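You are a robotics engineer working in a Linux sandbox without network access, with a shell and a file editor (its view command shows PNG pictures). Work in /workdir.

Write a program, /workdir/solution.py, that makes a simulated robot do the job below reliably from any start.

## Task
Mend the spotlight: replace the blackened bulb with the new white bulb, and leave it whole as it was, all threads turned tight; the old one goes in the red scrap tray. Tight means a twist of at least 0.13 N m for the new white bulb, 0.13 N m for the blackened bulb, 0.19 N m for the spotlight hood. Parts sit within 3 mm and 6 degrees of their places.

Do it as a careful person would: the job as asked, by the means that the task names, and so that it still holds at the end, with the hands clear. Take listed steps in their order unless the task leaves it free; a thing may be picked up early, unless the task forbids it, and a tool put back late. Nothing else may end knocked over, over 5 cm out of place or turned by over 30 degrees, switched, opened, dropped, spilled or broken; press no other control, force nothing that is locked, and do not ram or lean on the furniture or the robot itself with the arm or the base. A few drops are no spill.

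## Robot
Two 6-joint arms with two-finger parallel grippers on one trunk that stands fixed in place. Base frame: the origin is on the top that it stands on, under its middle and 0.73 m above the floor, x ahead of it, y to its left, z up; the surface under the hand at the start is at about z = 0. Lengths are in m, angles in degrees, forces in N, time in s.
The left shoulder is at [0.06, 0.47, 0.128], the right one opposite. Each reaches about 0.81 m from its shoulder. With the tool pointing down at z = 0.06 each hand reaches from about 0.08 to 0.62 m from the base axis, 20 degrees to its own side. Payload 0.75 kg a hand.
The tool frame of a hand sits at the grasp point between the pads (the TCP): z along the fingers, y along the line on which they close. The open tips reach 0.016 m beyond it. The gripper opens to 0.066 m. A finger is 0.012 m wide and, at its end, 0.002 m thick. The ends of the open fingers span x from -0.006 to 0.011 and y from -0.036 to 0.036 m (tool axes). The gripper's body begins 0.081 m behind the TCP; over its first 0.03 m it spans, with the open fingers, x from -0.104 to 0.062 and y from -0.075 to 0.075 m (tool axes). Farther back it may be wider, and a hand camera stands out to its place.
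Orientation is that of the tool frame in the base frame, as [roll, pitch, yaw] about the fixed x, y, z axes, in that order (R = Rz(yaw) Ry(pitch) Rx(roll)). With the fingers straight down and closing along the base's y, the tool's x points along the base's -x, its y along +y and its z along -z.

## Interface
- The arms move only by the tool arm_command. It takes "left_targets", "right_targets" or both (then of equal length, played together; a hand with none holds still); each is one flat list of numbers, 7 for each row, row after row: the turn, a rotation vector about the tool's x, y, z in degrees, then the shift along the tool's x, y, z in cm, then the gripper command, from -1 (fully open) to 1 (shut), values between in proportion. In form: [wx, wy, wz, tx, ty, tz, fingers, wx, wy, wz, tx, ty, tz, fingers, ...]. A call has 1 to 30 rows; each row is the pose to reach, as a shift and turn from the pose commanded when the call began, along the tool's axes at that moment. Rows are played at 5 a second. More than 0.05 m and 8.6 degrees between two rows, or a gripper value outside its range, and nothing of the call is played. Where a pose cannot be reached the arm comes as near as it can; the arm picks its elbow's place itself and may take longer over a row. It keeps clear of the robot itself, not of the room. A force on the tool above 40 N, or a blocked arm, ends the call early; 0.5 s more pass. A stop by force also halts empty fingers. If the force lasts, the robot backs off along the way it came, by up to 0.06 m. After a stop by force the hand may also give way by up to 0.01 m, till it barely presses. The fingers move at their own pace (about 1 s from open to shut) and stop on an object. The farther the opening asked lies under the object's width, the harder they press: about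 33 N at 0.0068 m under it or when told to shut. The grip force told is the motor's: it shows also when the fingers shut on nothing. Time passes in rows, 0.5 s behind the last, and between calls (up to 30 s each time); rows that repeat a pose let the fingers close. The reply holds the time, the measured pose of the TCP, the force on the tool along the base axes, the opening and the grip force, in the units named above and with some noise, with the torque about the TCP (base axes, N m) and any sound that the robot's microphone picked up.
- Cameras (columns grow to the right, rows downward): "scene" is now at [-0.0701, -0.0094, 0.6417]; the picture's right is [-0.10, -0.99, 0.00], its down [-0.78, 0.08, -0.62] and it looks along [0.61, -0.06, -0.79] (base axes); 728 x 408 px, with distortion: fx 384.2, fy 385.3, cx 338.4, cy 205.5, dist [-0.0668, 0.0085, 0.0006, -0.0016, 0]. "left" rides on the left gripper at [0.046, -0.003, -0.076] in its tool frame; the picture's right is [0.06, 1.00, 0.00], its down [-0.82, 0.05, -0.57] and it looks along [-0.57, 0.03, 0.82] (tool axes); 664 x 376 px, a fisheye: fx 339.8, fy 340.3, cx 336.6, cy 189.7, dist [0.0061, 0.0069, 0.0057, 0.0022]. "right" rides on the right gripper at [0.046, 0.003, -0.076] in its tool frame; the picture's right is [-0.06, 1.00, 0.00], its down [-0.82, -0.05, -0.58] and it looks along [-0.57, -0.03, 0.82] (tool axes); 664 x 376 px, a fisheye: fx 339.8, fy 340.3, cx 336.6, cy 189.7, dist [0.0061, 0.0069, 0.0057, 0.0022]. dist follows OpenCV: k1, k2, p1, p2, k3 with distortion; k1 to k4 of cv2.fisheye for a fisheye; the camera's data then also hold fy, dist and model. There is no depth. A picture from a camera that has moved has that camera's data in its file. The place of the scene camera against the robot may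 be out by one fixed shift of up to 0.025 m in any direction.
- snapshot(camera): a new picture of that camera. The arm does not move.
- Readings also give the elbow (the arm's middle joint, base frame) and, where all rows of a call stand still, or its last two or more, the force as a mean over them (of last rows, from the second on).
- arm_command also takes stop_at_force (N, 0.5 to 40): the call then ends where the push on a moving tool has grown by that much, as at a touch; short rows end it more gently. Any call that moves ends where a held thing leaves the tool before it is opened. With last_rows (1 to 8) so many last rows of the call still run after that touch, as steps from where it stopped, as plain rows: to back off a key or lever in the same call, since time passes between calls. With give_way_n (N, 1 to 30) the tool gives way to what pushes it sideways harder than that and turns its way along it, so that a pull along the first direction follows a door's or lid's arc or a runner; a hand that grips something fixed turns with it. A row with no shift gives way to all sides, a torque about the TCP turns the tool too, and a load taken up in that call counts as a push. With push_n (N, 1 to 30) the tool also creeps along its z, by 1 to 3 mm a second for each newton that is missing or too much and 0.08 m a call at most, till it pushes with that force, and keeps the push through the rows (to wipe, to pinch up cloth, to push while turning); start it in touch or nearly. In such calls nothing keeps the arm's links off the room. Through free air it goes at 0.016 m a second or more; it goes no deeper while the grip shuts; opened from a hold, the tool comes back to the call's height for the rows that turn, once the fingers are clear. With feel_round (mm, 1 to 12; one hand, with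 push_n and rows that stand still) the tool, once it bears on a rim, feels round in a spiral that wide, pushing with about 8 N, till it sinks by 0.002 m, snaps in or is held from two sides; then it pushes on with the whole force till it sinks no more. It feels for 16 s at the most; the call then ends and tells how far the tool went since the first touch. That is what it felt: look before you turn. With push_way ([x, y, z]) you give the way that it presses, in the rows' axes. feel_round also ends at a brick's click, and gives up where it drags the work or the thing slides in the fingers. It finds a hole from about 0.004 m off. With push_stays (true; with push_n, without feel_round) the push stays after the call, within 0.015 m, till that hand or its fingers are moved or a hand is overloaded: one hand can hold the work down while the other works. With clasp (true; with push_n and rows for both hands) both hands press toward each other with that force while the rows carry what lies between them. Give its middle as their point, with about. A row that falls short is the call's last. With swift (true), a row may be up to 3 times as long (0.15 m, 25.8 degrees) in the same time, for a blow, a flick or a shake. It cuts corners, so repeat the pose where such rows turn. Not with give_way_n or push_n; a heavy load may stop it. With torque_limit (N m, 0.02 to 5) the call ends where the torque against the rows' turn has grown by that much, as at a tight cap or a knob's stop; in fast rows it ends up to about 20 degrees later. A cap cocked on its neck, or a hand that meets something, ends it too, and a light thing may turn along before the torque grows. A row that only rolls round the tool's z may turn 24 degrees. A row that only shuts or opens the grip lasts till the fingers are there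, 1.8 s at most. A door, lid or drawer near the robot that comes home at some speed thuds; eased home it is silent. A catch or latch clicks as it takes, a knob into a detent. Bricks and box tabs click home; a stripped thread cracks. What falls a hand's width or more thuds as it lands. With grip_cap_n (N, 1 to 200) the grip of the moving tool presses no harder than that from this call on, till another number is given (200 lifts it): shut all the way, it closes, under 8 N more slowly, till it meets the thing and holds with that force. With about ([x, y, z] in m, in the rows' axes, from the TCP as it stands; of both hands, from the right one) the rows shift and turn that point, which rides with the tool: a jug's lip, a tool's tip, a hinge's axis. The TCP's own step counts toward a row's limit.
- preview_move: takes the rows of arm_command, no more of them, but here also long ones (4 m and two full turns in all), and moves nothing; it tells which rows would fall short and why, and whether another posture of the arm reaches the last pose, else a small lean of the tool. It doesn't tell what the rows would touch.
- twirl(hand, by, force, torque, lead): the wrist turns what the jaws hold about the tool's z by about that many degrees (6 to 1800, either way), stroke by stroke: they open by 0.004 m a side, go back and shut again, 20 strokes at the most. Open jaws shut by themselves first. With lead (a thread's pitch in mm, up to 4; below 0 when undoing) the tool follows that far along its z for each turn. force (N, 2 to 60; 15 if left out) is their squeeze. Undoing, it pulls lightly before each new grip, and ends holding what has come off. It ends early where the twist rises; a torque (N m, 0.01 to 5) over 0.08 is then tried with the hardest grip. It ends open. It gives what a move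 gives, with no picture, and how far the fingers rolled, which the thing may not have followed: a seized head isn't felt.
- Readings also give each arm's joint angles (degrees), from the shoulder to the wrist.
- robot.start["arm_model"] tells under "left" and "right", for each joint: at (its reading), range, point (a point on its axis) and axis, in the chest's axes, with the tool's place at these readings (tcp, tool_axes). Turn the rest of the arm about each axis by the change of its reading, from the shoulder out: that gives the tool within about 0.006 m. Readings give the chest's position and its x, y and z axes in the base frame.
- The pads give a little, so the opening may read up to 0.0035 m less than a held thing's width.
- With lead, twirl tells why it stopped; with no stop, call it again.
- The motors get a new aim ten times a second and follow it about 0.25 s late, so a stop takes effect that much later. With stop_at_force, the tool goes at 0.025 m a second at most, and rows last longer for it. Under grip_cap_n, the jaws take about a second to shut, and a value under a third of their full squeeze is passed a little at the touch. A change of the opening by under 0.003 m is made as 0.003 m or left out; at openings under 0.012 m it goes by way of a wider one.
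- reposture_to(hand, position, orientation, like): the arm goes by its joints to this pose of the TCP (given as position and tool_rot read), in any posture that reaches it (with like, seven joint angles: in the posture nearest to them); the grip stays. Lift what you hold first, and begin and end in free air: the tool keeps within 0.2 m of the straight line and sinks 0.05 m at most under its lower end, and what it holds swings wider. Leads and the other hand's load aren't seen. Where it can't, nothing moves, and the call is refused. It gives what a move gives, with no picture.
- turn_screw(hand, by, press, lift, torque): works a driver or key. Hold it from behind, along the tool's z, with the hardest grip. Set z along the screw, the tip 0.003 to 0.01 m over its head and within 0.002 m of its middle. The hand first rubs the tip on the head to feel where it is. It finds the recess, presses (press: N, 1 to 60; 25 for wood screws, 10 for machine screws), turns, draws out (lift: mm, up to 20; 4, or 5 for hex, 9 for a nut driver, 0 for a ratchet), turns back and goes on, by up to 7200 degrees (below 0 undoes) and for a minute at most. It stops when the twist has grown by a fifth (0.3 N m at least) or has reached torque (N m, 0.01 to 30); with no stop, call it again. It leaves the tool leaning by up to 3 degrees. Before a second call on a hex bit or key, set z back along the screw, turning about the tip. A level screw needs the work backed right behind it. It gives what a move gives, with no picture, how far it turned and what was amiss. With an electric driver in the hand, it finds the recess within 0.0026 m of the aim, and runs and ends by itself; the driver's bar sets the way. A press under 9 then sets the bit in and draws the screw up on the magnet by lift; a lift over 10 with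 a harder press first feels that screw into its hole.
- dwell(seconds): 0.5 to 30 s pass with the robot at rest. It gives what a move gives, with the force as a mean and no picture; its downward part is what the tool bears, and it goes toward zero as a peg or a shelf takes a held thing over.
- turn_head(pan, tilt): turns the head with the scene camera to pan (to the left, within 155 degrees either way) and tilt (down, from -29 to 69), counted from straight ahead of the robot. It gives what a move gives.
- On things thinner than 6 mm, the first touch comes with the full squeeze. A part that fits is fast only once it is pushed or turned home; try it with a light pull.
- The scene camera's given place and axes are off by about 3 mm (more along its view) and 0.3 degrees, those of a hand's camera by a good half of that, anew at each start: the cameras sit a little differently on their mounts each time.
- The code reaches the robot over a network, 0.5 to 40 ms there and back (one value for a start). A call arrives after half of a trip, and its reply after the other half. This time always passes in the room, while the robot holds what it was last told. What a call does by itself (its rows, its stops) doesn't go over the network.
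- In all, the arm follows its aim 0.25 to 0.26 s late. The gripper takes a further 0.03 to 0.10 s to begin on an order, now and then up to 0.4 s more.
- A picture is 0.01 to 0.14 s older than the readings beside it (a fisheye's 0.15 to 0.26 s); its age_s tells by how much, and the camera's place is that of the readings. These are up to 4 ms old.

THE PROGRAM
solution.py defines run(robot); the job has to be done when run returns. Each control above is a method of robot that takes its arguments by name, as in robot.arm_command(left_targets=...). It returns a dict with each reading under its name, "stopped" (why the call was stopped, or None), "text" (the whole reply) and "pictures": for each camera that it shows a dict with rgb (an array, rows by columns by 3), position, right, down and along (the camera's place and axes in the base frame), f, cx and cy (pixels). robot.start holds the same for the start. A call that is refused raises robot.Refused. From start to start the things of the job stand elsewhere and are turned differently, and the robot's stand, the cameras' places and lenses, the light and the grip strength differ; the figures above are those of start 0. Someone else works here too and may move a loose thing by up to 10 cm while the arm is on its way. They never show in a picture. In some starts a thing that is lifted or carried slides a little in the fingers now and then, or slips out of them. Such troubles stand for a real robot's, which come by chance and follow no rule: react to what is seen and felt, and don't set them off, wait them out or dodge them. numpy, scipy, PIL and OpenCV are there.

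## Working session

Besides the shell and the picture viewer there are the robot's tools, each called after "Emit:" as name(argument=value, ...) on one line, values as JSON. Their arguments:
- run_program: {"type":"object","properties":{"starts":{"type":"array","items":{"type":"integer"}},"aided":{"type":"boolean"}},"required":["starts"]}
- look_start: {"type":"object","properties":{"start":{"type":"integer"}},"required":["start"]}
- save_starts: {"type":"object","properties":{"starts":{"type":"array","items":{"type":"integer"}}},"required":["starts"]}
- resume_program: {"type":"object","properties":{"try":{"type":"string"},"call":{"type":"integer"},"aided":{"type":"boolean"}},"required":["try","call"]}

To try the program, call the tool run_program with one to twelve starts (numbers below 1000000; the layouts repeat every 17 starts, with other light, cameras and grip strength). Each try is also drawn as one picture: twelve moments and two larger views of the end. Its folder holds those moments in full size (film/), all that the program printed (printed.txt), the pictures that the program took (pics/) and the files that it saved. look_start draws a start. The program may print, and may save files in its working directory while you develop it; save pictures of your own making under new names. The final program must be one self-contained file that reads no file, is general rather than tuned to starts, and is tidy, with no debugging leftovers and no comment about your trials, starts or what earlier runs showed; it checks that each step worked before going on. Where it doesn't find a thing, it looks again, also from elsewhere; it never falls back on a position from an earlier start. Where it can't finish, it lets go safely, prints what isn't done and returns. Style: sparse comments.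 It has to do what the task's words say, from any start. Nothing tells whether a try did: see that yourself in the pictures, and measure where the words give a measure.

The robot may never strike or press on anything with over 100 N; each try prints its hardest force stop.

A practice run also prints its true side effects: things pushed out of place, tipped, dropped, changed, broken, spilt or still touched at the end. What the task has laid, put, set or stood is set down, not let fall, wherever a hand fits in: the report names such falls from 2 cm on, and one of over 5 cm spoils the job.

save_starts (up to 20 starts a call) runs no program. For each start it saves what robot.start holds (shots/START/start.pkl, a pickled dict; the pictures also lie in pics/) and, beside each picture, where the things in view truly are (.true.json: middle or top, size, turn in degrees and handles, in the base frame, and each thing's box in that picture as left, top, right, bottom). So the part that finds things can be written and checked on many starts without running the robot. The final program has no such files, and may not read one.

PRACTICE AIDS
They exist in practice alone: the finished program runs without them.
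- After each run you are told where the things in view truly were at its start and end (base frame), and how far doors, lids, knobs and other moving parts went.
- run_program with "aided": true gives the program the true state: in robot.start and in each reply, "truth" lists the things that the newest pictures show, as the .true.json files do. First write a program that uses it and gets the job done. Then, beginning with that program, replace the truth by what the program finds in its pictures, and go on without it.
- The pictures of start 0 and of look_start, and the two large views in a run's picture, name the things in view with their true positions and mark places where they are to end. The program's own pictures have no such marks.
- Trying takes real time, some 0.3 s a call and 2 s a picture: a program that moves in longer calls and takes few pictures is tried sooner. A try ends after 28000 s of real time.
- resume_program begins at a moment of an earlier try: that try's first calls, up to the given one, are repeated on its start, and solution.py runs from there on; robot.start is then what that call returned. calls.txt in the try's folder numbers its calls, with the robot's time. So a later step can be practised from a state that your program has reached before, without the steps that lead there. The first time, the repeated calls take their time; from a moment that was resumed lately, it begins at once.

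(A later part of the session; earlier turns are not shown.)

```bash
cd /workdir && sed -n 1,420p src/50_job.py
```

```text
def best_plan(plans):
    return max(plans, key=lambda plan: plan[0])


class Job:
    def __init__(self, robot):
        self.robot = robot
        self.arms = [Arm(robot, side) for side in ('left', 'right')]
        self.hood = Part('hood', HOOD, 0.0305, HOOD_SEAT, 33, HOOD_PITCH, 0.42, tilts=(0, 90, 180))
        self.optics = [Part('lens on its collar', LENS_ON_COLLAR, 0.0185, NECK_TOP, 22)]
        self.old, self.new = Bulb('blackened bulb', OLD_BULB), Bulb('new bulb', NEW_BULB)
        self.stack = [self.old, *self.optics, self.hood]
        self.parts = self.stack + [self.new]
        self.head_shift = np.zeros(3)
        self.lamp = self.tray = self.holder = self.survey = self.heights = self.worker = None

    # What stands where

    def solids(self, but=None):
        top = max([NECK_TOP] + [part.seat + part.shape.height for part in self.stack if part is not but])
        found = [(self.lamp, solid) for solid in (Solid(0, 0, 0, 0, 0.029, top), *FOOT_SOLIDS, PLATE_SOLID)]
        if self.tray:
            found += [(self.tray, solid) for solid in TRAY_WALLS + [TRAY_FLOOR]]
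        if self.holder:
            found += [(self.holder, BOARD_SOLID), (self.holder, RING_SOLID)]
        return found + [part.solid() for part in self.parts if part.pose and part not in self.stack + [but]]

    def clearance(self, points, but):
        return np.min([solid.distance(pose.local(points)) for pose, solid in self.solids(but)], 0)

    def could_be_at(self, part, pose):
        """Whether that place is not known to be empty, or taken up by another thing."""
        p, waist = pose.at(Z * part.shape.height / 2), pose.at(Z * part.waist)
        if any(norm(level(p - empty)) < 0.015 for empty in part.not_at) \
                or self.clearance(level(waist, max(waist[2], 0.015)), part) < 0.004:
            return False
        among_scrap = self.old not in self.parts and TRAY_FLOOR.distance(self.tray.local(level(p))) < 0
        return self.clearance(level(p, np.clip(p[2], 0.015, 0.034)), part) > 0 and not among_scrap

    def hulls(self):
        return [pose.at(solid.hull()) for pose, solid in self.solids()]

    def glance(self):
        self.robot.dwell(seconds=0.5)
        view = View(self.robot.snapshot(camera='scene')['pictures']['scene'])
        view.p += self.head_shift
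        keep(view)  # DEV
        return Survey(view)

    def look_round(self):
        for arm in self.arms:
            self.park(arm)
        for pan, tilt in ((0, 66), (20, 58), (-20, 58)):
            self.robot.turn_head(pan=pan, tilt=tilt)
            survey = self.glance()
            lamp, tray, view = survey.lamp(), survey.tray(), survey.view
            if lamp and tray:
                break
        else:
            raise Trouble('the spotlight or the tray is not in sight')
        self.lamp = standing(view.on_level(view.project(lamp.p), 0), lamp.yaw)
        self.worker = min(self.arms, key=lambda arm: norm(lamp.p - arm.chain.shoulder) - 0.04 * (arm is self.worker))
        self.survey, self.tray, holder = survey, tray, survey.holder()
        if not (holder and self.holder and norm(holder.p - self.holder.p) < 0.012):
            self.holder = holder
        view.blank(*self.hulls()[:1 + len(FOOT_SOLIDS)])
        self.heights = survey.heights(self.hulls())
        log('survey', self.lamp.p, self.lamp.yaw, self.tray.p, self.holder and self.holder.p)  # DEV

    def sight_whole_lamp(self, arm):
        """Where the lamp is by the arm's uncorrected readings, and these readings."""
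        arm.offset = np.zeros(6)
        out = level(self.lamp.p - arm.chain.shoulder)
        for back, height in ((0.07, 0.17), (0.11, 0.2)):
            reach = min(norm(out) - back, 0.52)
            self.go(arm, Pose(level(arm.chain.shoulder, height) + reach * unit(out), pointing_down(yaw_of(out))))
            view, top = arm.look(), self.lamp.at(Z * WHOLE_LAMP.height)
            guesses = [self.lamp] + [self.lamp.turned(turn(3 * way), top) for way in circle(6)]
            seen, score = locate(view, WHOLE_LAMP, guesses, 0.045, (0.02, 5), (12, 8, 6, 4, 3, 2), 8)
            mark(view, WHOLE_LAMP, seen, score)  # DEV
            log('true_up', arm.side, score)  # DEV
            if score > 0.6:
                return seen, arm.q
        raise Trouble(f'the {arm.side} camera does not show the spotlight')

    def true_up(self):
        """Work out the head camera's shift and the arms' joint errors from a look at the lamp by each hand."""
        looks = [(arm, *self.sight_whole_lamp(arm)) for arm in self.arms]
        places = [seen.turned(self.lamp.R @ seen.R.T, arm.chain.pose(q).p).p for arm, seen, q in looks]
        shift = level(np.mean(places, 0) - self.lamp.p)
        self.head_shift, self.lamp = self.head_shift + shift, self.lamp.shifted(shift)
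        for arm, seen, q in looks:
            true = arm.chain.follow(*(self.lamp @ seen.inverse() @ arm.chain.pose(q)), q)
            log('offset', arm.side, None if true is None else true - q, 1000 * self.head_shift)  # DEV
            if true is None or np.abs(true - q).max() > 10:
                raise Trouble('the spotlight has been moved')
            arm.offset = true - q

    # Moving

    def park(self, arm):
        home = Pose(np.array([0.28, arm.chain.shoulder[1], 0.24]), pointing_down(0))
        if norm(arm.pose.p - home.p) > 0.04:
            arm.travel(home)

    def go(self, arm, goal):
        self.park(self.other(arm))
        arm.travel(goal)

    def other(self, arm):
        return self.arms[arm is self.arms[0]]

    def nearest_arm(self, p):
        return min(self.arms, key=lambda arm: norm(p - arm.chain.shoulder))

    def reaches_lamp(self, arm):
        return arm is self.worker or norm(level(self.lamp.p - arm.chain.shoulder)) < 0.54

    def ease(self, arm, tool, part):
        """How well the arm can hold this pose with its fingers open round the part; -inf if not at all."""
        lean = angle(tool.axis, -Z)
        if lean > 58:
            return -np.inf
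        fingers = np.vstack([finger_hull(side, part.opening) for side in (1, -1)])
        points = tool.at(np.vstack([fingers, HAND]))
        from_post = norm(points[:, :2], axis=1) - 0.03
        gaps = np.min([self.clearance(points, part), points[:, 2] - in_grid(self.heights, points), from_post], 0)
        gap = min(gaps[:len(fingers)].min(), gaps[len(fingers):].min() / 3, 0.008)
        q = arm.solve(tool) if gap > 0.0015 else None
        stretch = norm(tool.at(-0.2 * Z) - arm.chain.shoulder)
        if q is None or not (0.24 < stretch < 0.585 and 22 < q[4] < 117 and abs(q[5]) < 166):
            return -np.inf
        if arm.solve(tool.shifted(-0.048 * tool.axis)) is None:
            return -np.inf
        strain = abs(q[3]) / 200 + (q[4] / 70 - 1) ** 4 + (q[5] / 200) ** 4 + max(stretch - 0.55, 0) / 0.04
        return gap / 0.004 - lean / 100 - strain

    def easiest(self, arm, part, poses, grip, lifts=(0,)):
        """Of the part's poses, each spun every way about its axis, the one that suits the arm best."""
        plans = []
        for pose, by in product(poses, range(0, 360, 12)):
            tool = pose.spun(by) @ grip.inverse()
            ease = min(self.ease(arm, tool.shifted(lift * Z), part) for lift in lifts)
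            plans.append((ease + 0.05 * (by == 0), pose.spun(by)))
        return best_plan(plans)

    # Seeing parts

    def hover(self, arm, part, p, aside=0.0):
        """Hold the hand upright over p, or that far beside it; tells whether it can."""
        ways = [Pose(np.array([-0.02, y, 0]), part.grip().R) for y in {aside, -aside}]
        ease, place, way = best_plan((*self.easiest(arm, part, [standing(p)], way), way) for way in ways)
        if ease > -np.inf:
            self.go(arm, place @ way.inverse())
        return ease > -np.inf

    def inspect(self, part, places):
        """Look down on these places till the part shows plainly; failing that, take the best that was seen."""
        best, found, slack = 0.5, None, (0.01, 10)
        for p, height in ((p, height) for p in places for height in (0.1, 0.15)):
            arm = self.nearest_arm(p)
            if self.hover(arm, part, level(p, height)):
                view = arm.look()
                fit = locate(view, part.shape, part.likely_poses(p), 0.025, slack, count=24)
                pose, score = polish(view, part.shape, fit, slack)
                mark(view, part.shape, pose, score)  # DEV
                log('inspect', part.name, score, pose.at(Z * 0.032), yaw_of(pose.axis), angle(pose.axis, Z))  # DEV
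                bottom = pose.at(part.shape.hulls())[..., 2].min()
                if score > best and -0.016 < bottom < 0.032 and self.could_be_at(part, pose):
                    best, found = score, pose.shifted(max(-bottom, 0) * Z)
                    self.sight_holder(view, found.p)
            if best > 0.575:
                break
        part.pose = found

    def sight_holder(self, view, near):
        """Place the bulb holder by the same picture as the part that lies next to it."""
        if self.holder and norm(self.holder.p - near) < 0.1:
            seen, score = locate(view, HOLDER, [self.holder], 0.015, (0.004, 1))
            log('holder', score, 1000 * (seen.p - self.holder.p))  # DEV
            if score > 0.7:
                self.holder = standing(level(seen.p))

    def likely_places(self, part):
        """The likeliest places in the last picture of the table, then those from a thorough new look."""
        for thorough in (False, True):
            if thorough:
                self.look_round()
            places = self.survey.strays(self.hulls(), self.heights)
            if thorough:
                places += self.survey.clutter(self.heights)
            poses = [pose for pose in self.survey.candidates(part, places, self.lamp.p) if self.could_be_at(part, pose)]
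            yield from (pose.at(Z * part.waist) for pose in poses[:6 if thorough else 2])

    def find(self, part):
        self.inspect(part, self.likely_places(part))
        if part.shape is LENS_ON_COLLAR and not part.stands_on_table:
            self.part_optics()
        if part.pose is None:
            part.not_at = []
            raise Trouble(f'the {part.name} is not in sight')

    def part_optics(self):
        """From here on, handle the lens and its collar one by one."""
        pair, arm = self.optics[0], self.holding(self.optics[0])
        lens = Part('lens', LENS, 0.013, LENS_TOP - LENS.height, 18)
        self.optics[:] = [Part('collar', COLLAR, 0.014, NECK_TOP, 22, tilts=(0, 90)), lens]
        self.parts = [part for part in self.parts if part is not pair] + self.optics
        if arm:
            arm.held, arm.grip = lens, arm.grip @ standing(Z * (lens.seat - pair.seat))
        raise Trouble('the lens has come off its collar')

    def lamp_shape(self):
        return lamp_with(self.stack[-1].shape, self.stack[-1].seat + self.stack[-1].proud) if self.stack else OPEN_LAMP

    def look_on_lamp(self, lost):
        """See whether one of the lost parts has fallen into its place, or is perched above it."""
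        self.hover(self.worker, self.hood, level(self.lamp.p, 0.18))
        view, slack = self.worker.look(), (0.006, 10)

        def agreement(shape):
            return locate(view, shape, [self.lamp], 0.015, (0.004, 1))[1]
        fits = [(agreement(self.lamp_shape()), None, None)]
        fits += [(agreement(lamp_with(part.shape, part.threshold)), part, None) for part in lost]
        for part in (part for part in lost if not isinstance(part, Bulb)):
            perches = [leaning(self.lamp.at(Z * z), 0, yaw, tilt) for z in np.arange(0.075, 0.12, 0.007)
                       for tilt in (0, 14) for yaw in range(0, 360, 60 if tilt else 360)]
            pose, score = polish(view, part.shape, locate(view, part.shape, perches, 0.02, slack, count=12), slack)
            if pose.p[2] > part.threshold + 0.006 or angle(pose.axis, Z) > 6:
                fits.append((score, part, pose))
            mark(view, part.shape, pose, score)  # DEV
        log('on lamp', [part.name for part in lost], [fit[0] for fit in fits])  # DEV
        score, part, perch = best_plan(fits)
        if score < 0.5:
            raise Trouble('something unknown lies on the spotlight')
        if perch:
            part.pose = perch
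        elif part:
            self.put_on_stack(part)

    def put_on_stack(self, part):
        self.stack.append(part)
        part.proud = part.threshold - part.seat

    def sight_lamp_past(self, arm, shape, span, heights=(0,), least=0.38):
        """See where the lamp is, looking past the held part."""
        view = arm.look()
        if not self.sight_held(arm, view):
            raise Trouble(f'the {arm.held.name} does not sit right in the fingers')
        view.blank(*arm.load.at(arm.held.shape.hulls()))
        lamp, score = locate(view, shape, [self.lamp.shifted(z * Z) for z in heights], span, (0.003, 0.5), count=24)
        mark(view, shape, lamp, score)  # DEV
        log('lamp', score, 1000 * lamp.at(Z * NECK_TOP), 1000 * self.lamp.p, angle(lamp.axis, Z))  # DEV
        if score < least:
            raise Trouble('the spotlight is not where it was')
        return lamp

    def approach_lamp(self, arm):
        """Carry the held part to the lamp, and see that this still stands in its place."""
        for aside in (0.1, 0.125, 0.15):
            if self.hover(arm, arm.held, level(self.lamp.p, arm.CRUISE), aside):
                break
        seen = self.sight_lamp_past(arm, self.lamp_shape(), 0.02)
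        if norm(level(seen.at(Z * NECK_TOP) - self.lamp.p)) > 0.005:
            self.lamp = standing(level(seen.at(Z * NECK_TOP)), seen.yaw)

    def sight_loose(self, arm, part, span):
        view, guess, slack = arm.look(), part.pose, (0.004, 5)
        plumb = Z * np.sign(guess.axis[2])
        if not isinstance(part, Bulb) and angle(guess.axis, plumb) < 6:
            guess, slack = guess.turned(swing(guess.axis, plumb), guess.at(Z * part.waist)), (0.004, 0.1)
        guesses = [guess.shifted(z * Z) for z in np.linspace(-0.8, 0.8, 7) * span]
        pose, score = locate(view, part.shape, guesses, span, slack, count=12)
        mark(view, part.shape, pose, score)  # DEV
        log('sight', part.name, score, 1000 * pose.p, 1000 * (pose.p - part.pose.p), angle(pose.axis, Z))  # DEV
        if score < 0.25:
            part.not_at.append(guess.at(Z * part.shape.height / 2))
        part.pose = pose if score > 0.38 else None
        if part.pose is None:
            raise Trouble(f'the {part.name} is not where it was')

    def sight_lamp(self, arm, span):
        """See where the lamp is, and how far its uppermost part stands proud of its seat."""
        view, part, slack = arm.look(), self.stack[-1], (0.004, 1)
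        first = locate(view, lamp_with(part.shape, part.seat + part.proud), [self.lamp], span, slack)[0]
        heights = np.arange(-0.0015, TURNS * part.pitch + 0.005, 0.00075)
        fits = [refine(view, lamp_with(part.shape, part.seat + z), first, slack, (3, 2, 2)) for z in heights]
        best = np.argmax([score for _, score in fits])
        pose, score = fits[best]
        mark(view, (part.shape, part.seat + heights[best]), pose, score)  # DEV
        log('lamp+', part.name, score, 1000 * heights[best], 1000 * pose.at(Z * 0.09), pose.yaw, angle(pose.axis, Z))  # DEV
        if score < 0.45:
            raise Trouble('the spotlight is not as it was')
        part.proud = heights[best]
        waist = pose.at(Z * (part.seat + part.proud + part.waist))
        self.lamp, part.pose = standing(level(waist), pose.yaw), standing(waist - Z * part.waist)

    def sight_held(self, arm, view):
        """See how the part sits in the fingers now; tells whether that could be made out."""
        tool, guess, shape, slack = arm.pose, arm.load, arm.held.shape_in_hand, (0.003, 5)
        slid = [guess.turned(turn(by * tool.R[:, 1]), tool.at(0.01 * Z)).shifted(out * tool.axis)
                for by in range(-21, 22, 7) for out in np.linspace(-0.004, 0.016, 6)]
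        near = refine(view, shape, guess, slack, (8, 6, 4, 3, 2, 2))
        far = polish(view, shape, locate(view, shape, slid, 0.009, slack, count=12), slack)
        doubt = 0.04 if arm.held.shows_whole(arm.grip) else 0.25
        pose, score = far if far[1] > near[1] + doubt else near
        mark(view, shape, pose, score)  # DEV
        log('held', arm.held.name, score, 1000 * (arm.pose.local(pose.p) - arm.grip.p), angle(pose.axis, guess.axis), near[1], far[1])  # DEV
        if score > 0.45:
            arm.grip = tool.inverse() @ pose.spun_like(guess)
        if shape is LENS_ON_COLLAR and arm.grip.local(0.016 * Z)[2] > COLLAR.height:
            self.part_optics()
        return score > 0.45

    # Taking and putting down

    def close_in(self, arm, part, grip, span=0.003):
        """Bring the open fingers round the part by eye, and shut them."""
        for _ in range(4):
            if part in self.stack:
                self.sight_lamp(arm, span)
            else:
                self.sight_loose(arm, part, span)
            goal = part.pose.spun_like(arm.pose @ grip) @ grip.inverse()
            if norm(goal.p - arm.pose.p) > 0.008:
                span = 0.003
                arm.settle(goal.shifted(goal.axis * (goal.axis @ (arm.pose.p - goal.p))), 0.0015)
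                arm.move(goal, 0.006)
            else:
                arm.settle(goal)
                break
        arm.jaws(0, grip_cap_n=part.squeeze)
        log('shut', part.name, arm.width, arm.force, 1000 * arm.pose.local(goal.p))  # DEV
        if abs(arm.width + 0.0015 - part.width_in(grip)) > 0.003:
            arm.jaws(part.opening)
            part.pose = None
            raise Trouble(f'the fingers missed the {part.name}')
        arm.held, arm.grip = part, grip

    def grasp(self, arm, part, pose, grip):
        goal = pose @ grip.inverse()
        arm.opening = part.opening
        self.go(arm, goal.shifted(-0.045 * goal.axis))
        self.close_in(arm, part, grip, 0.015)

    def release(self, arm):
        part, arm.held = arm.held, None
        part.pose = arm.pose @ arm.grip
        arm.jaws(part.opening)

    def withdraw(self, arm):
        back = arm.pose.shifted(-0.035 * arm.pose.axis)
        if arm.solve(back) is not None:
            arm.move(back, 0.008)
        arm.rise()

    def lift(self, arm):
        part, width, raised = arm.held, arm.width, arm.pose.shifted(0.045 * Z)
        part.pose, part.not_at = None, []
        if arm.pose.p[2] < arm.CRUISE - 0.01 and arm.solve(raised) is not None:
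            arm.move(raised, 0.006)
        if arm.width < width - 0.0015 and arm.feel(-0.05, 4):
            self.release(arm)
            part.pose = None
            raise Trouble(f'the {part.name} has slid to the fingertips')
        arm.rise()

    def regrip(self, arm, wrist):
        part = arm.held
        self.release(arm)
        arm.roll(wrist - arm.wrist)
        self.close_in(arm, part, part.grip())

    def over_lamp(self, arm, z, wrist):
        """An upright pose on the lamp's axis that the hand grips with its wrist rolled so far."""
        return standing(level(self.lamp.p, z), yaw_of(arm.chain.shoulder - self.lamp.p) - wrist)

    def take_off(self, arm, part):
        self.grasp(arm, part, self.over_lamp(arm, part.seat + part.proud, 150 if part.pitch else 0), part.grip())
        if part.pitch:
            self.unscrew(arm, part)
        self.stack.remove(part)
        self.lift(arm)

    def unscrew(self, arm, part):
        for stroke in range(10):
            if stroke:
                self.regrip(arm, 155)
            elif part.proud < 1.5 * part.pitch:
                arm.roll(-60, -part.pitch / 6, 6)
            elif not arm.feel(0.007, 7):
                return
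            by = -155 - arm.wrist
            free = arm.roll(by, part.pitch * by / 360, torque_limit=0.2)
            nearly_off = part.proud > (TURNS - 1.1) * part.pitch or stroke > 2
            if (nearly_off or not free) and not arm.feel(0.007, 7):
                return
        raise Trouble(f'the {part.name} does not come off')

    def set_down(self, arm, pose):
        self.go(arm, pose.shifted(0.04 * Z) @ arm.grip.inverse())
        if self.sight_held(arm, arm.look()):
            if angle(arm.load.axis, pose.axis) > 12:
                raise Trouble(f'the {arm.held.name} has slid in the fingers')
            arm.settle(pose.shifted(0.012 * Z) @ arm.grip.inverse(), 0.003)
        arm.feel(pose.p[2] - arm.load.p[2] - (0.007 if isinstance(arm.held, Bulb) else 0.014), 4)
        log('touch', 1000 * (arm.load.p - pose.p))  # DEV
        self.release(arm)
        self.withdraw(arm)

    def free_spots(self, arm, taker):
        """Roomy places near the arm that both it and taker reach, the best first."""
        room = np.minimum(self.survey.room(), self.clearance(GRID, arm.held))
        merit = 8 * np.minimum(room, 0.08) - norm(GRID - level(arm.pose.p), axis=-1)
        if self.new.pose and self.new not in self.stack + [arm.held]:
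            behind = level(self.new.pose.p) + 0.14 * unit(level(self.new.pose.axis))
            merit += 3 * np.minimum(norm(GRID - behind, axis=-1), 0.15)
        usable = (room > 0.05) & (norm(GRID, axis=-1) > 0.17) & (GRID[..., 0] > 0.06)
```

```bash
cd /workdir && sed -n 420,900p src/50_job.py
```

```text
        usable = (room > 0.05) & (norm(GRID, axis=-1) > 0.17) & (GRID[..., 0] > 0.06)
        for one, farthest in ((arm, 0.6), (taker, 0.51)):
            reach = norm(GRID - level(one.chain.shoulder), axis=-1)
            usable &= (0.23 < reach) & (reach < farthest)
        merit[~usable] = -9
        for _ in range(4):
            if merit.max() > -9:
                spot = GRID[np.unravel_index(merit.argmax(), merit.shape)]
                merit[norm(GRID - spot, axis=-1) < 0.05] = -9
                yield spot

    def holding(self, part):
        return next((arm for arm in self.arms if arm.held is part), None)

    def is_lost(self, part):
        return not (part.pose or part in self.stack or self.holding(part))

    def pick_up(self, part, ways):
        """Take a loose part in the easiest of these ways (arm, grip, merit); gives the arm, or None."""
        plans = []
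        for arm, grip, merit in ways:
            ease, pose = self.easiest(arm, part, [part.pose], grip)
            plans.append((ease + merit, arm, pose, grip))
        ease, arm, pose, grip = best_plan(plans)
        log('pick', part.name, arm.side, round(np.degrees(np.arctan2(-grip.axis[0], -grip.axis[2]))) if abs(grip.axis[1]) < 0.7 else 'ends', [plan[0] for plan in plans])  # DEV
        if ease == -np.inf:
            return None
        self.grasp(arm, part, pose, grip)
        self.lift(arm)
        return arm

    def resting_place(self, arm, taker):
        """Where to put the held part, as nearly upright as it will go, so that taker gets at it well."""
        part, best = arm.held, (-np.inf, None)
        for tilt, height in part.rests:
            next_grip = part.grip(max(tilt - 38, 0))
            for spot in self.free_spots(arm, taker):
                for pose in part.resting(spot, tilt, height):
                    ease, spun = self.easiest(arm, part, [pose], arm.grip)
                    best = best_plan([best, (ease + 2 * self.easiest(taker, part, [pose], next_grip)[0], spun)])
                log('spot', tilt, spot, best[0])  # DEV
                if best[0] > 3.2:
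                    break
            if best[1]:
                return best[1]
        raise Trouble(f'there is no room to put the {part.name} down')

    def put_down(self, arm, taker):
        part, pose = arm.held, self.resting_place(arm, taker)
        self.set_down(arm, pose)
        self.inspect(part, [pose.at(Z * part.waist)])
        if part.pose is None:
            raise Trouble(f'the {part.name} is not where it was put')

    def fetch(self, part, ways, suits):
        """Gives an arm that holds the part in a grip that suits, putting it down between grips if need be."""
        taker = max(ways, key=lambda way: way[2])[0]
        able = [arm for arm, _, merit in ways if merit > -np.inf]
        anyhow = [(arm, grip, merit) for arm in self.arms for grip, merit in part.all_grips()]
        for _ in range(5):
            if part in self.stack:
                self.take_off(taker if self.reaches_lamp(taker) else self.worker, part)
            if self.is_lost(part):
                self.find(part)
            arm = self.holding(part) or self.pick_up(part, ways) or self.pick_up(part, anyhow)
            if arm is None:
                break
            if suits(arm):
                return arm
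            self.put_down(arm, arm if arm in able else taker)
        part.pose = None
        raise Trouble(f'the {part.name} cannot be taken')

    # The steps

    def get_bearings(self):
        for arm in self.arms:
            if arm.mount is None:
                self.park(arm)
                arm.anchor()
                arm.find_camera()
        self.look_round()
        self.true_up()
        before, self.holder, self.worker = self.lamp.p, None, None
        self.look_round()
        log('lamp again', 1000 * (self.lamp.p - before))  # DEV
        if norm(self.lamp.p - before) > 0.005:
            raise Trouble('the spotlight has been moved')
        self.find(self.new)

    def set_aside(self, parts):
        """Stand these parts on the table, the uppermost first."""
        for part in parts[::-1]:
            if self.is_lost(part):
                self.find(part)
            if self.holding(part) or not part.stands_on_table:
                self.put_down(self.fetch(part, [(self.worker, part.grip(), 0)], lambda arm: True), self.worker)

    def into_tray(self, arm):
        """The best way for the arm to lay the bulb in the tray."""
        plans = []
        for tilt in (35, 45, 52, 72):
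            poses = [leaning(self.tray.at(Z * tilt / 8000) - 0.025 * heading(yaw), 0, yaw, tilt)
                     for yaw in range(0, 360, 20)]
            ease, pose = self.easiest(arm, self.old, poses, arm.grip)
            plans.append((ease + tilt / 40, pose))
        log('tray plan', arm.side, [plan[0] for plan in plans])  # DEV
        return best_plan(plans)

    def scrap(self):
        ways = [(self.nearest_arm(self.tray.p), self.old.grip(lean), 0) for lean in (45, 65, 80)]
        arm = self.fetch(self.old, ways, lambda arm: self.into_tray(arm)[0] > -np.inf)
        pose = self.into_tray(arm)[1]
        self.go(arm, arm.above(pose @ arm.grip.inverse()))
        if self.glance().tray_moved(self.tray):
            raise Trouble('the tray has been moved')
        self.set_down(arm, pose)
        self.old.pose = None
        self.look_round()
        if not self.survey.tray_filled(self.tray):
            raise Trouble('the blackened bulb is not in the tray')
        self.parts.remove(self.old)

    def over_socket(self, arm, grip):
        return self.easiest(arm, self.new, [self.lamp.shifted(Z * self.new.threshold)], grip, (0, 0.05))

    def stand_bulb(self, part):
        ways = [(arm, part.grip(lean), self.over_socket(arm, part.grip(lean))[0] - abs(lean - 36) / 20)
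                for arm in self.arms for lean in (30, 36, 42, 48, 54)]
        arm = self.fetch(part, ways,
                         lambda arm: part.shows_whole(arm.grip) and self.over_socket(arm, arm.grip)[0] > -np.inf)
        self.approach_lamp(arm)
        ease, upright = self.over_socket(arm, arm.grip)
        if ease == -np.inf:
            raise Trouble('the new bulb has slid in the fingers')
        self.go(arm, upright.shifted(0.055 * Z) @ arm.grip.inverse())
        for lift in (0.048, 0.02):
            arm.settle(upright.shifted(lift * Z) @ arm.grip.inverse(), 0.003)
        ahead = unit(level(arm.pose.axis))
        for offset in (None, -0.0012, -0.0035, 0.0012, -0.005):
            lamp = self.sight_lamp_past(arm, OPEN_LAMP, 0.008, np.linspace(-0.009, 0.009, 13), 0.3)
            ready = Pose(lamp.at(Z * 0.047) + (offset or 0) * ahead, lamp.R).spun_like(upright)
            arm.settle(ready @ arm.grip.inverse(), 0.002 if offset is None else 0.001)
            if offset is not None:
                arm.feel(-0.022, 7)
                log('tip', 1000 * lamp.local((arm.pose @ arm.grip).p))  # DEV
                if lamp.local(arm.load.p)[2] < part.threshold + 0.003:
                    return self.leave_on_lamp(arm)
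                arm.move(arm.pose.shifted(0.006 * Z))
        raise Trouble('the new bulb does not go into the socket')

    def leave_on_lamp(self, arm):
        self.put_on_stack(arm.held)
        self.release(arm)
        self.withdraw(arm)

    def check_seat(self, part):
        arm = self.worker
        self.go(arm, self.over_lamp(arm, part.seat + 0.045, arm.wrist) @ part.grip().inverse())
        self.sight_lamp(arm, 0.005)
        if part.proud > 0.002:
            self.take_off(arm, part)
            raise Trouble(f'the {part.name} did not sit on its seat')

    def tighten(self, part):
        arm = self.worker
        self.grasp(arm, part, self.over_lamp(arm, part.seat + part.proud, -50), part.grip())
        for _ in range(12):
            starting = part.proud > (TURNS - 0.4) * part.pitch
            if starting:
                arm.feel(-0.006, 7)
            by = min(150 - arm.wrist, 200 if starting else 360)
            if not arm.roll(by, part.pitch * by / 360, torque_limit=0.15) and self.wring(arm, part.twist):
                self.release(arm)
                return self.withdraw(arm)
            self.regrip(arm, -155)
        raise Trouble(f'the {part.name} does not tighten')

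    def wring(self, arm, twist):
        """Turn on in small steps; tells whether about that twist was reached."""
        for _ in range(22):
            arm.roll(2)
            if arm.twist > twist or arm.wrist > 165:
                break
        return arm.twist > 0.85 * twist

    def mount(self, parts):
        """Put these parts on the lamp, the lowest first."""
        if parts[0] not in self.stack:
            self.set_aside(parts[1:])
        for part in parts:
            if part not in self.stack:
                (self.stand_bulb if part is self.new else self.slip_over)(part)
            if part.pitch:
                self.tighten(part)
            if part is self.stack[-1]:
                self.check_seat(part)

    def slip_over(self, part):
        """Lower the part over the lamp's uppermost one, trying a little aside where it catches."""
        ways = [(arm, part.grip(), 2 * (arm is self.worker)) for arm in self.arms if self.reaches_lamp(arm)]
        arm = self.fetch(part, ways, lambda arm: self.reaches_lamp(arm) and angle(arm.grip.axis, -Z) < 20)
        self.approach_lamp(arm)
        top = self.stack[-1].seat + self.stack[-1].shape.height
        self.go(arm, self.over_lamp(arm, top + 0.015, 0) @ arm.grip.inverse())
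        lamp = self.sight_lamp_past(arm, LAMP_BASE, 0.01)
        self.lamp = standing(level(lamp.at(Z * 0.09)), lamp.yaw)
        middle = self.over_lamp(arm, top + 0.004, 0) @ arm.grip.inverse()
        for offset in np.vstack([[0, 0, 0], 0.001 * circle(4), 0.002 * circle(6)]):
            line = Pose(level(middle.p + offset, min(middle.p[2], arm.pose.p[2] + 0.003)), middle.R)
            arm.settle(line, 0.0005)
            arm.feel(part.seat - lamp.local(arm.load.p)[2] - 0.005, 5, line)
            log('base', 1000 * lamp.local(arm.load.p))  # DEV
            if lamp.local(arm.load.p)[2] < part.threshold + 0.0025:
                return self.leave_on_lamp(arm)
        raise Trouble(f'the {part.name} does not go on')

    # When something goes wrong

    def free_hands(self):
        for arm in self.arms:
            arm.pause(1.5)
            if arm.held in self.stack:
                self.release(arm)
            elif arm.has_lost_hold:
                arm.held.pose, arm.held = None, None
                arm.jaws(arm.OPEN)
            if arm.held:
                self.lift(arm)
            elif arm.pose.p[2] < arm.CRUISE - 0.01:
                self.withdraw(arm)

    def recover(self, afresh):
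        """Take stock; afresh, also put down what is held, to take it in a new grip."""
        self.free_hands()
        if self.lamp is None:
            return
        self.look_round()
        lost = [part for part in self.parts if self.is_lost(part)]
        for arm in self.arms:
            if arm.held and (afresh or lost):
                self.put_down(arm, arm)
        if lost:
            self.look_on_lamp(lost)

    def give_up(self):
        try:
            self.recover(True)
            for arm in self.arms:
                self.park(arm)
        except (Trouble, self.robot.Refused) as trouble:
            print(f'Clearing the hands: {trouble}')

    def attempt(self, name, step, *parts):
        for again in range(6):
            try:
                if again:
                    self.recover(again % 2 == 0)
                step(*parts)
                return True
            except (Trouble, self.robot.Refused) as trouble:
                log('TROUBLE', name, trouble, where(trouble))  # DEV
                print(f'Trying to {name}: {trouble}')
        return False


def run(robot):
    job = Job(robot)
    steps = [('find the things', job.get_bearings),
             ('take off the hood', job.set_aside, [job.hood]),
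             ('take off the lens and collar', job.set_aside, job.optics),
             ('put the blackened bulb in the tray', job.scrap),
             ('screw the new bulb in', job.mount, [job.new]),
             ('put the collar and lens back', job.mount, job.optics),
             ('screw the hood on', job.mount, [job.hood]),
             ('clear the hands', job.look_round)]
    while steps and job.attempt(*steps[0]):
        steps.pop(0)
    if steps:
        job.give_up()
        print('Not done: ' + ', '.join(step[0] for step in steps))
```

```bash
cd /workdir && cat dev/k3.py dev/ed.py dev/fits.py dev/sum.sh dev/part.sh build.sh dev/rec.py; cat dev/lensdrop.py dev/hooddrop.py dev/v.py
```

```text
from lib import *
def views(pat,first=36):
    for d in sorted(glob.glob('/workdir/runs/0[3-9]*_start*')):
        run=os.path.basename(d)
        if int(run[:3])<first or not os.path.exists(d+'/log.pkz'): continue
        L=load(run); fs=sorted([f for f in glob.glob(d+'/pics/*.png') if int(os.path.basename(f).split('_')[0])>0],key=lambda f:int(os.path.basename(f).split('_')[0]))
        for l in open(d+'/log.txt'):
            if pat in l:
                c=int(l.split()[0][1:]); pic=int(l.split()[1][1:]); notes=L[c][2]['notes']; n=dict(notes[::-1])
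                v=View(loadpic(fs[pic])); v.p,v.R=n['view']['p'],n['view']['R']; v.clear=np.float32(np.unpackbits(n['fit']['clear'])[:v.tone.size].reshape(v.tone.shape))
                yield run,pic,v,Pose(*n['fit']['pose']),n['fit']['score']
def brass(view,pose):
    out=circle(48)[circle(48)@pose.local(view.p)>COLLAR.radius+0.008]
    uv=view.project(pose.at(np.vstack([out*COLLAR.radius+Z*z for z in (0.006,0.012,0.018)])))
    warmth=np.float32((view.rgb[...,0]+4.0)/(view.rgb[...,2]+4.0))
    seen=sample(warmth,uv[sample(view.clear,uv)>0.5])/np.median(warmth)
    return len(seen),np.median(seen) if len(seen) else 0
if __name__=='__main__':
    R=sorted((brass(v,p)[::-1],run,pic) for run,pic,v,p,s in views('held lens on',37))
    print(len(R),min(r[0][1] for r in R))
    for r in R[:9]+R[-1:]: print('%.2f %d'%r[0],*r[1:])
def sub(p,a,b,new):
    p='/workdir/src/'+p; s=open(p).read(); assert s.count(a)==1,(a,s.count(a)); i=s.index(a); j=s.index(b,i+1) if b else len(s); open(p,'w').write(s[:i]+new+s[j:])
def rep(p,a,b):
    p='/workdir/src/'+p; s=open(p).read(); assert s.count(a)==1,(a,s.count(a)); open(p,'w').write(s.replace(a,b))
G,V,S,U,A,J='10_geometry.py','20_view.py','30_shapes.py','35_survey.py','40_arm.py','50_job.py'
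"""fits.py run:pic run:pic ... [cols=3 scale=.8]  -> pics/a.png with the marked fits"""
from lib import *
def viewof(run,k,cache={}):
    if run not in cache:
        d=glob.glob(f'/workdir/runs/{run}')[0] if '_' in run else glob.glob(f'/workdir/runs/{run}_*')[0]
        L=load(d); fs=sorted([f for f in glob.glob(d+'/pics/*.png') if int(os.path.basename(f).split('_')[0])>0],key=lambda f:int(os.path.basename(f).split('_')[0]))
        cache[run]=(fs,[r for n,kw,r in L if n=='snapshot'])
    fs,S=cache[run]; v=View(loadpic(fs[k])); v.fits=[]; v.truth={t['name']:t for t in S[k].get('truth',[])}; v.clear0=v.clear.copy()
    for tag,kw in S[k].get('notes',[]):
        if tag=='view': v.p,v.R=kw['p'],kw['R']; v.tool=kw['tool'] and Pose(*kw['tool'])
        if tag=='fit':
            c=np.float32(np.unpackbits(kw['clear'])[:v.clear.size].reshape(v.clear.shape)); v.fits.append((eval(kw['shape']),Pose(*kw['pose']),kw['score'],c))
    if v.fits: v.clear=v.fits[0][3]
    return v
if __name__=='__main__':
    kw=dict(cols=3,scale=.8); out=[]; run=None
    for a in sys.argv[1:]:
        if '=' in a: k,x=a.split('='); kw[k]=eval(x); continue
        if ':' in a: run,a=a.split(':')
        v=viewof(run,int(a)); im=show(v,[(s,p) for s,p,_,_ in v.fits if s],1)
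        cv2.putText(im,f'{run} p{a} '+' '.join(f'{f[2]:.2f}' for f in v.fits),(5,im.shape[0]-8),0,.6,(255,255,0),2); out.append(im)
    mont(out,**kw)
#!/bin/bash
# sum.sh RUN [pattern]
for d in /workdir/runs/$1_start*; do echo "== $(basename $d)"; grep -E "TROUBLE|CRASH|END${2:+|$2}" $d/log.txt | cut -c1-${3:-230}; done
#!/bin/bash
# part.sh RUN_startS from to [pattern] [n]
awk -v a=$2 -v b=$3 '{c=substr($1,2)+0; if (c>=a && c<=b) print}' /workdir/runs/$1/log.txt | grep -E "${4:-INJECT|on lamp|inspect|pick|spot|held|TROUBLE|sight|shut}" | awk '!/spot .*-inf/' | sed 's/-inf /. /g' | cut -c1-140 | head -${5:-22}
#!/bin/bash
# dev build: build.sh [extra file];  final: build.sh final
cd /workdir
if [ "$1" = final ]; then cat src/*.py | grep -v '# DEV$' > solution.py
else cat src/*.py $@ dev/rec.py > solution.py; fi
python -m py_compile solution.py && wc -l solution.py; rm -rf __pycache__


import pickle, time, traceback
_REC = None
_LINES = []
_NAMES = {id(v): k for k, v in list(globals().items()) if isinstance(v, Shape)}


def _fmt(a):
    if isinstance(a, np.ndarray):
        return np.array2string(a, precision=3 if np.abs(a).max(initial=0) < 1 else 1, suppress_small=True, max_line_width=200)
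    if isinstance(a, (float, np.floating)):
        return f'{a:.4g}'
    if isinstance(a, (list, tuple)):
        return '[' + ' '.join(_fmt(x) for x in a) + ']'
    return str(a)


def log(*a):
    _LINES.append(f'c{len(_REC._log) - 1} p{_REC.shots - 1} t{_REC.t:.0f} ' + ' '.join(_fmt(x) for x in a))


def keep(view, arm=None):
    _REC.note('view', p=view.p.copy(), R=view.R.copy(), tool=None if arm is None else tuple(arm.pose))


def mark(view, shape, pose, score):
    _REC.note('fit', shape=_NAMES.get(id(shape)) or ("OPEN_LAMP" if isinstance(shape, Shape) else None) or f'lamp_with({_NAMES[id(shape[0])]},{float(shape[1])})', pose=tuple(pose), score=score, clear=np.packbits(view.clear > 0.5))


def where(e):
    return ' '.join(f'{f.name}:{f.lineno}' for f in traceback.extract_tb(e.__traceback__)[1:])


def truth():
    return {t['name']: t for t in _REC._log[-1][2].get('truth', [])}


class Rec:
    def __init__(self, robot):
        self._r = robot
        self.start = robot.start
        self.Refused = robot.Refused
        self._log = []
        self.shots, self.t = 0, 0
        self._add('start', {}, robot.start)

    def _add(self, name, kw, r):
        r = dict(r)
        r['pictures'] = {c: {k: v for k, v in p.items() if k != 'rgb'} for c, p in r.get('pictures', {}).items()}
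        self._log.append((name, kw, r))
        self.shots += name == 'snapshot'
        self.t = r.get('t', self.t)
        if name != 'start' and (r.get('stopped') or 'sound' in r.get('text', '') or 'out of reach' in r.get('text', '')):
            log('REPLY', r.get('stopped'), [k + ':' + str(v)[:80] for k, v in r.items() if 'sound' in k or 'reach' in k])

    def note(self, tag, **kw):
        self._log[-1][2].setdefault('notes', []).append((tag, kw))

    def save(self):
        import zlib
        open('log.txt', 'w').write('\n'.join(_LINES) + '\n')
        open('log.pkz', 'wb').write(zlib.compress(pickle.dumps(self._log)))

    def __getattr__(self, name):
        f = getattr(self._r, name)

        def call(**kw):
            r = f(**kw)
            self._add(name, kw, r)
            return r
        return call


_main = run


def run(robot):
    global _REC
    _REC = Rec(robot)
    try:
        _main(_REC)
    except Exception as e:
        log('CRASH', repr(e), where(e))
        print('CRASH', repr(e), where(e))
    finally:
        log('END cpu', time.process_time())
        _REC.save()

# dev: lose the lens-on-collar in one of its lifts, whole or the collar alone
_lift = Job.lift
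_HD = {}
def _losing_lift(self, arm):
    if not _HD:
        _HD['rng'] = rng = np.random.default_rng(int(abs(self.robot.start['left_position'][0]) * 1e4) + SEED)
        _HD['n'] = 1 if rng.random() < 0.5 else 2
    rng = _HD['rng']
    if arm.held.shape is LENS_ON_COLLAR:
        _HD['n'] -= 1
        if _HD['n'] == 0:
            over = arm.pose.p[2] > 0.07
            if rng.random() < 0.4:
                log('INJECT lens only', over)
                part, arm.held = arm.held, None
                arm.jaws(0.06); arm.settle(arm.pose.shifted(0.017 * Z)); arm.jaws(0); arm.held = part
                return _lift(self, arm)
            arm.held.pose = None
            z = rng.uniform(0.11, 0.17) if over else rng.uniform(0.05, 0.13)
            arm.move(Pose(level(arm.pose.p, z), arm.pose.R), 0.006)
            if not over or z > 0.14:
                try:
                    arm.move(arm.pose.turned(turn(heading(rng.uniform(0, 360)) * rng.uniform(3, 12 if over else 20)), arm.pose.p))
                except Trouble:
                    pass
            log('INJECT drop', over, arm.pose.p, angle(arm.pose.axis, -Z))
            arm.jaws(0.066); self.robot.dwell(seconds=1); arm.jaws(0)
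            raise Trouble('drop')
    return _lift(self, arm)
Job.lift = _losing_lift

# dev: lose the hood in one of its lifts, with a tumble
_lift = Job.lift
_HD = {}
def _losing_lift(self, arm):
    if not _HD:
        _HD['rng'] = rng = np.random.default_rng(int(abs(self.robot.start['left_position'][0]) * 1e4) + SEED)
        _HD['n'] = 1 if rng.random() < PFIRST else 2
    rng = _HD['rng']
    if arm.held is self.hood:
        _HD['n'] -= 1
        if _HD['n'] == 0:
            over = arm.pose.p[2] > 0.08
            arm.held.pose = None
            z = rng.uniform(0.135, 0.19) if over else rng.uniform(0.08, 0.17)
            arm.move(Pose(level(arm.pose.p, z), arm.pose.R), 0.006)
            if not over or z > 0.16:
                by = heading(rng.uniform(0, 360)) * rng.uniform(5, 14 if over else 35)
                try:
                    arm.move(arm.pose.turned(turn(by), arm.pose.p))
                except Trouble:
                    pass
            log('INJECT drop', over, arm.pose.p, angle(arm.pose.axis, -Z))
            arm.jaws(0.066); self.robot.dwell(seconds=1); arm.jaws(0)
            raise Trouble('drop')
    return _lift(self, arm)
Job.lift = _losing_lift

SEED = 1
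PFIRST = 0.4
```

```bash
cd /workdir && grep -n "TROUBLE\|inspect\|held\|sight " runs/044_start210/log.txt | head -70; echo; grep -n "TROUBLE\|inspect\|held\|sight " runs/044_start299/log.txt | head -70
```

```text
17:c28 p6 t46 inspect new bulb 0.6327 [ 0.173 -0.191  0.02 ] -161.6 82.98
62:c89 p12 t134 held hood 0.6764 [ 0.4 -0.2 -1.1] 0.5724 0.6764 0.6858
72:c104 p13 t150 inspect hood 0.7574 [ 0.354 -0.244  0.034] -14.22 0.3274
81:c123 p16 t175 held lens on its collar 0.7793 [-0.089 -0.108 -0.923] 0.5665 0.7793 0.7822
89:c136 p17 t189 inspect lens on its collar 0.8197 [ 0.264 -0.319  0.035] -146.7 0.2914
143:c210 p24 t299 held blackened bulb 0.7577 [-2.3 -0.4  2.2] 2.288 0.7577 0.7876
157:c229 p26 t330 sight new bulb 0.6655 [ 201.5 -181.8   15.6] [-2.1 -0.7 -0.2] 83.6
159:c233 p27 t334 sight new bulb 0.65 [ 202.3 -181.2   15.4] [ 0.751  0.546 -0.141] 83.9
162:c241 p28 t350 held new bulb 0.7244 [ 0.481  0.066 -0.203] 0.1891 0.7244 0.7247
166:c248 p29 t360 held new bulb 0.6448 [-0.307  0.084  0.362] 0.3208 0.6448 0.6532
169:c251 p30 t364 held new bulb 0.6324 [ 0.321 -0.027 -0.423] 0.3379 0.6324 0.6298
228:c332 p38 t461 sight lens on its collar 0.8009 [ 264.6 -319.3    2.9] [ 0.214 -0.45  -0.57 ] 0.003741
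231:c337 p39 t466 sight lens on its collar 0.7542 [ 265.1 -319.2    2. ] [ 0.521  0.072 -0.847] 0.01161
237:c343 p39 t474 REPLY stopped in row 8 (right hand): the held thing left the tool; the commanded pose is now the measured one []
238:c343 p39 t474 TROUBLE put the collar and lens back the right arm was stopped: stopped in row 8 (right hand): the held thing left the tool; the commanded pose is now the measured one mount:1509 slip_over:1518 fetch:1381 pick_up:1345 lift:1260 move:795
245:c359 p42 t500 inspect lens on its collar 0.7313 [ 0.263 -0.307  0.04 ] 97.68 13.93
246:c359 p42 t500 TROUBLE put the collar and lens back the lens has come off its collar mount:1509 slip_over:1518 fetch:1380 find:1097 part_optics:1110
253:c374 p45 t525 inspect lens 0.8935 [ 0.263 -0.302  0.061] 98.29 14.04
255:c379 p46 t531 sight lens 0.8224 [ 262.4 -308.6   28.4] [-1.3  0.9 -1.3] 14.34
263:c389 p47 t540 sight lens 0.8535 [ 263.  -308.5   27.8] [ 0.595  0.109 -0.617] 14.38
266:c396 p48 t550 held lens 0.778 [-0.878 -0.041 -0.323] 1.338 0.778 0.7789
275:c410 p49 t565 inspect lens 0.8606 [ 0.291 -0.442  0.036] -116.8 0.05878
277:c415 p50 t572 inspect collar 0.5396 [ 0.265 -0.303  0.022] -115.6 27.76
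278:c420 p51 t577 inspect collar 0.6904 [ 0.262 -0.305  0.029] -140.5 26.2
281:c425 p52 t584 sight collar 0.5846 [ 268.1 -299.5    2.1] [-4.8 -3.7 -8.6] 16.03
283:c429 p53 t588 sight collar 0.6145 [ 266.6 -299.5    0.2] [-1.6 -0.  -2. ] 14.31
288:c433 p53 t592 TROUBLE put the collar and lens back the right arm was stopped: stopped in row 1 (right hand): the force on the tool passed its limit at 44 N (the readings are from after the stop); the commanded pose is now the measured one mount:1509 slip_over:1518 fetch:1381 pick_up:1344 grasp:1243 close_in:1229 settle:807 move:795
295:c441 p54 t604 TROUBLE put the collar and lens back the collar cannot be taken mount:1509 slip_over:1518 fetch:1388
303:c453 p57 t627 inspect collar 0.6331 [ 0.263 -0.304  0.035] 5.755 0.104
305:c458 p58 t634 sight collar 0.5458 [ 263.4 -303.8    2.3] [ 0.6  0.1 -1.2] 0.002577
306:c461 p59 t637 sight collar 0.4589 [ 263.7 -303.9    1. ] [ 0.3 -0.2 -1.2] 0.01698
316:c475 p60 t652 held collar 0.6409 [-0.587  0.087  0.835] 1.094 0.6409 0.6434
318:c479 p61 t657 held collar 0.5938 [-0.095  0.115  0.201] 0.1137 0.5938 0.6035
338:c506 p63 t686 sight lens 0.7997 [ 291.1 -442.8    3.1] [ 0.5 -0.3 -1.1] 0.001149
340:c510 p64 t690 sight lens 0.7821 [ 291.1 -442.8    2.3] [ 0.064  0.007 -0.86 ] 0.006908
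346:c520 p65 t702 held lens 0.8308 [-0.345 -0.084  0.573] 0.6439 0.8308 0.834
348:c524 p66 t707 held lens 0.7501 [ 0.123  0.028 -0.125] 0.249 0.7501 0.7664
363:c546 p68 t729 sight hood 0.7785 [ 354.1 -243.9    1.3] [ 0.506 -0.386 -0.635] 0.02445
364:c549 p69 t733 sight hood 0.6751 [ 354.  -244.1    0.9] [-0.007 -0.167 -0.454] 0.02403
369:c558 p70 t743 held hood 0.7018 [-0.455 -0.064  0.276] 0.1952 0.7018 0.7073
371:c562 p71 t748 held hood 0.7146 [ 0.166 -0.09  -0.06 ] 0.2212 0.7146 0.719

17:c30 p6 t45 inspect new bulb 0.6055 [ 0.215 -0.259  0.017] -143 83.41
58:c88 p12 t128 held hood 0.7266 [ 0.44  -0.183 -0.533] 0.4046 0.7266 0.7413
68:c103 p13 t144 inspect hood 0.7836 [ 0.114 -0.128  0.032] 99.14 0.07706
78:c120 p15 t164 REPLY stopped in row 5 (right hand): the held thing left the tool; the commanded pose is now the measured one []
79:c120 p15 t164 TROUBLE take off the lens and collar the lens on its collar has slipped out of the fingers set_aside:1413 put_down:1366 set_down:1300 go:1007 travel:849 move:794 play:755 send:747
87:c134 p18 t186 inspect lens on its collar 0.6861 [ 0.316 -0.092  0.047] -28.8 22.24
88:c134 p18 t186 TROUBLE take off the lens and collar the lens has come off its collar set_aside:1411 find:1097 part_optics:1110
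105:c154 p22 t227 inspect lens 0.1639 [0.395 0.016 0.041] 133.1 5.491
106:c161 p23 t241 inspect lens 0.109 [0.38  0.027 0.042] -0.8689 4.813
107:c167 p24 t253 inspect lens 0.1746 [ 0.269 -0.03   0.019] -96.47 16.38
108:c172 p25 t259 inspect lens 0.1424 [ 0.268 -0.031  0.014] -141.4 5.878
109:c177 p26 t264 inspect lens 0.1339 [ 0.395 -0.083  0.028] -144.7 2.819
110:c182 p27 t269 inspect lens 0.1613 [ 0.39  -0.108  0.041] -88.69 18.75
111:c187 p28 t275 inspect lens 0.1307 [ 0.265 -0.199  0.027] 101.3 4.955
112:c192 p29 t280 inspect lens 0.1451 [ 0.259 -0.199  0.022] -35.93 1.082
113:c192 p29 t280 TROUBLE take off the lens and collar the lens is not in sight set_aside:1411 find:1100
130:c210 p33 t317 inspect lens 0.1141 [ 0.271 -0.027  0.03 ] -54.28 14.41
131:c215 p34 t322 inspect lens 0.1162 [0.25  0.024 0.018] -104.9 6.862
132:c220 p35 t327 inspect lens 0.1371 [ 0.396 -0.008  0.027] -123.4 25.44
133:c226 p36 t339 inspect lens 0.1651 [ 0.266 -0.03   0.026] 127.1 10.79
134:c231 p37 t345 inspect lens 0.1541 [ 0.266 -0.03   0.027] 93.77 15.57
135:c236 p38 t350 inspect lens 0.1101 [ 0.251 -0.026  0.039] 117.3 10.6
136:c241 p39 t354 inspect lens 0.147 [ 0.262 -0.033  0.034] -169.6 14.83
137:c246 p40 t359 inspect lens 0.1256 [ 0.396 -0.084  0.029] -42.73 3.357
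138:c251 p41 t364 inspect lens 0.1532 [ 0.386 -0.104  0.038] -143.5 13.91
139:c251 p41 t364 TROUBLE take off the lens and collar the lens is not in sight set_aside:1411 find:1100
155:c270 p45 t404 inspect lens 0.1758 [0.395 0.012 0.039] -136.3 8.79
156:c277 p46 t419 inspect lens 0.1391 [0.397 0.016 0.033] -14.94 8.973
157:c283 p47 t431 inspect lens 0.1659 [ 0.388 -0.091  0.03 ] 49.98 8.269
158:c288 p48 t436 inspect lens 0.1416 [ 0.391 -0.089  0.042] -59.06 2.018
159:c293 p49 t442 inspect lens 0.209 [ 0.256 -0.027  0.035] 174 28.9
160:c298 p50 t448 inspect lens 0.1486 [ 0.267 -0.027  0.026] 79.83 25.49
161:c303 p51 t454 inspect lens 0.2225 [ 0.259 -0.23   0.042] -91.85 24.56
162:c308 p52 t459 inspect lens 0.1694 [ 0.258 -0.227  0.039] -139.3 9.918
163:c308 p52 t459 TROUBLE take off the lens and collar the lens is not in sight set_aside:1411 find:1100
179:c327 p56 t498 inspect lens 0.1768 [0.395 0.013 0.04 ] -144.3 7.15
180:c332 p57 t505 inspect lens 0.1652 [ 0.267 -0.024  0.024] 107.7 17.53
181:c337 p58 t510 inspect lens 0.1795 [ 0.267 -0.029  0.022] 96.57 14.85
182:c343 p59 t523 inspect lens 0.1445 [0.395 0.017 0.034] -16.14 6.417
183:c349 p60 t535 inspect lens 0.1521 [ 0.263 -0.036  0.028] -124.6 29.06
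184:c354 p61 t540 inspect lens 0.1462 [ 0.267 -0.03   0.029] 80.03 9.007
185:c359 p62 t546 inspect lens 0.1308 [ 0.396 -0.085  0.029] -62.55 7.663
186:c364 p63 t551 inspect lens 0.1687 [ 0.39  -0.104  0.042] -90.74 8.682
187:c369 p64 t555 inspect lens 0.1276 [ 0.434 -0.056  0.039] 140.2 13.63
188:c369 p64 t555 TROUBLE take off the lens and collar the lens is not in sight set_aside:1411 find:1100
```

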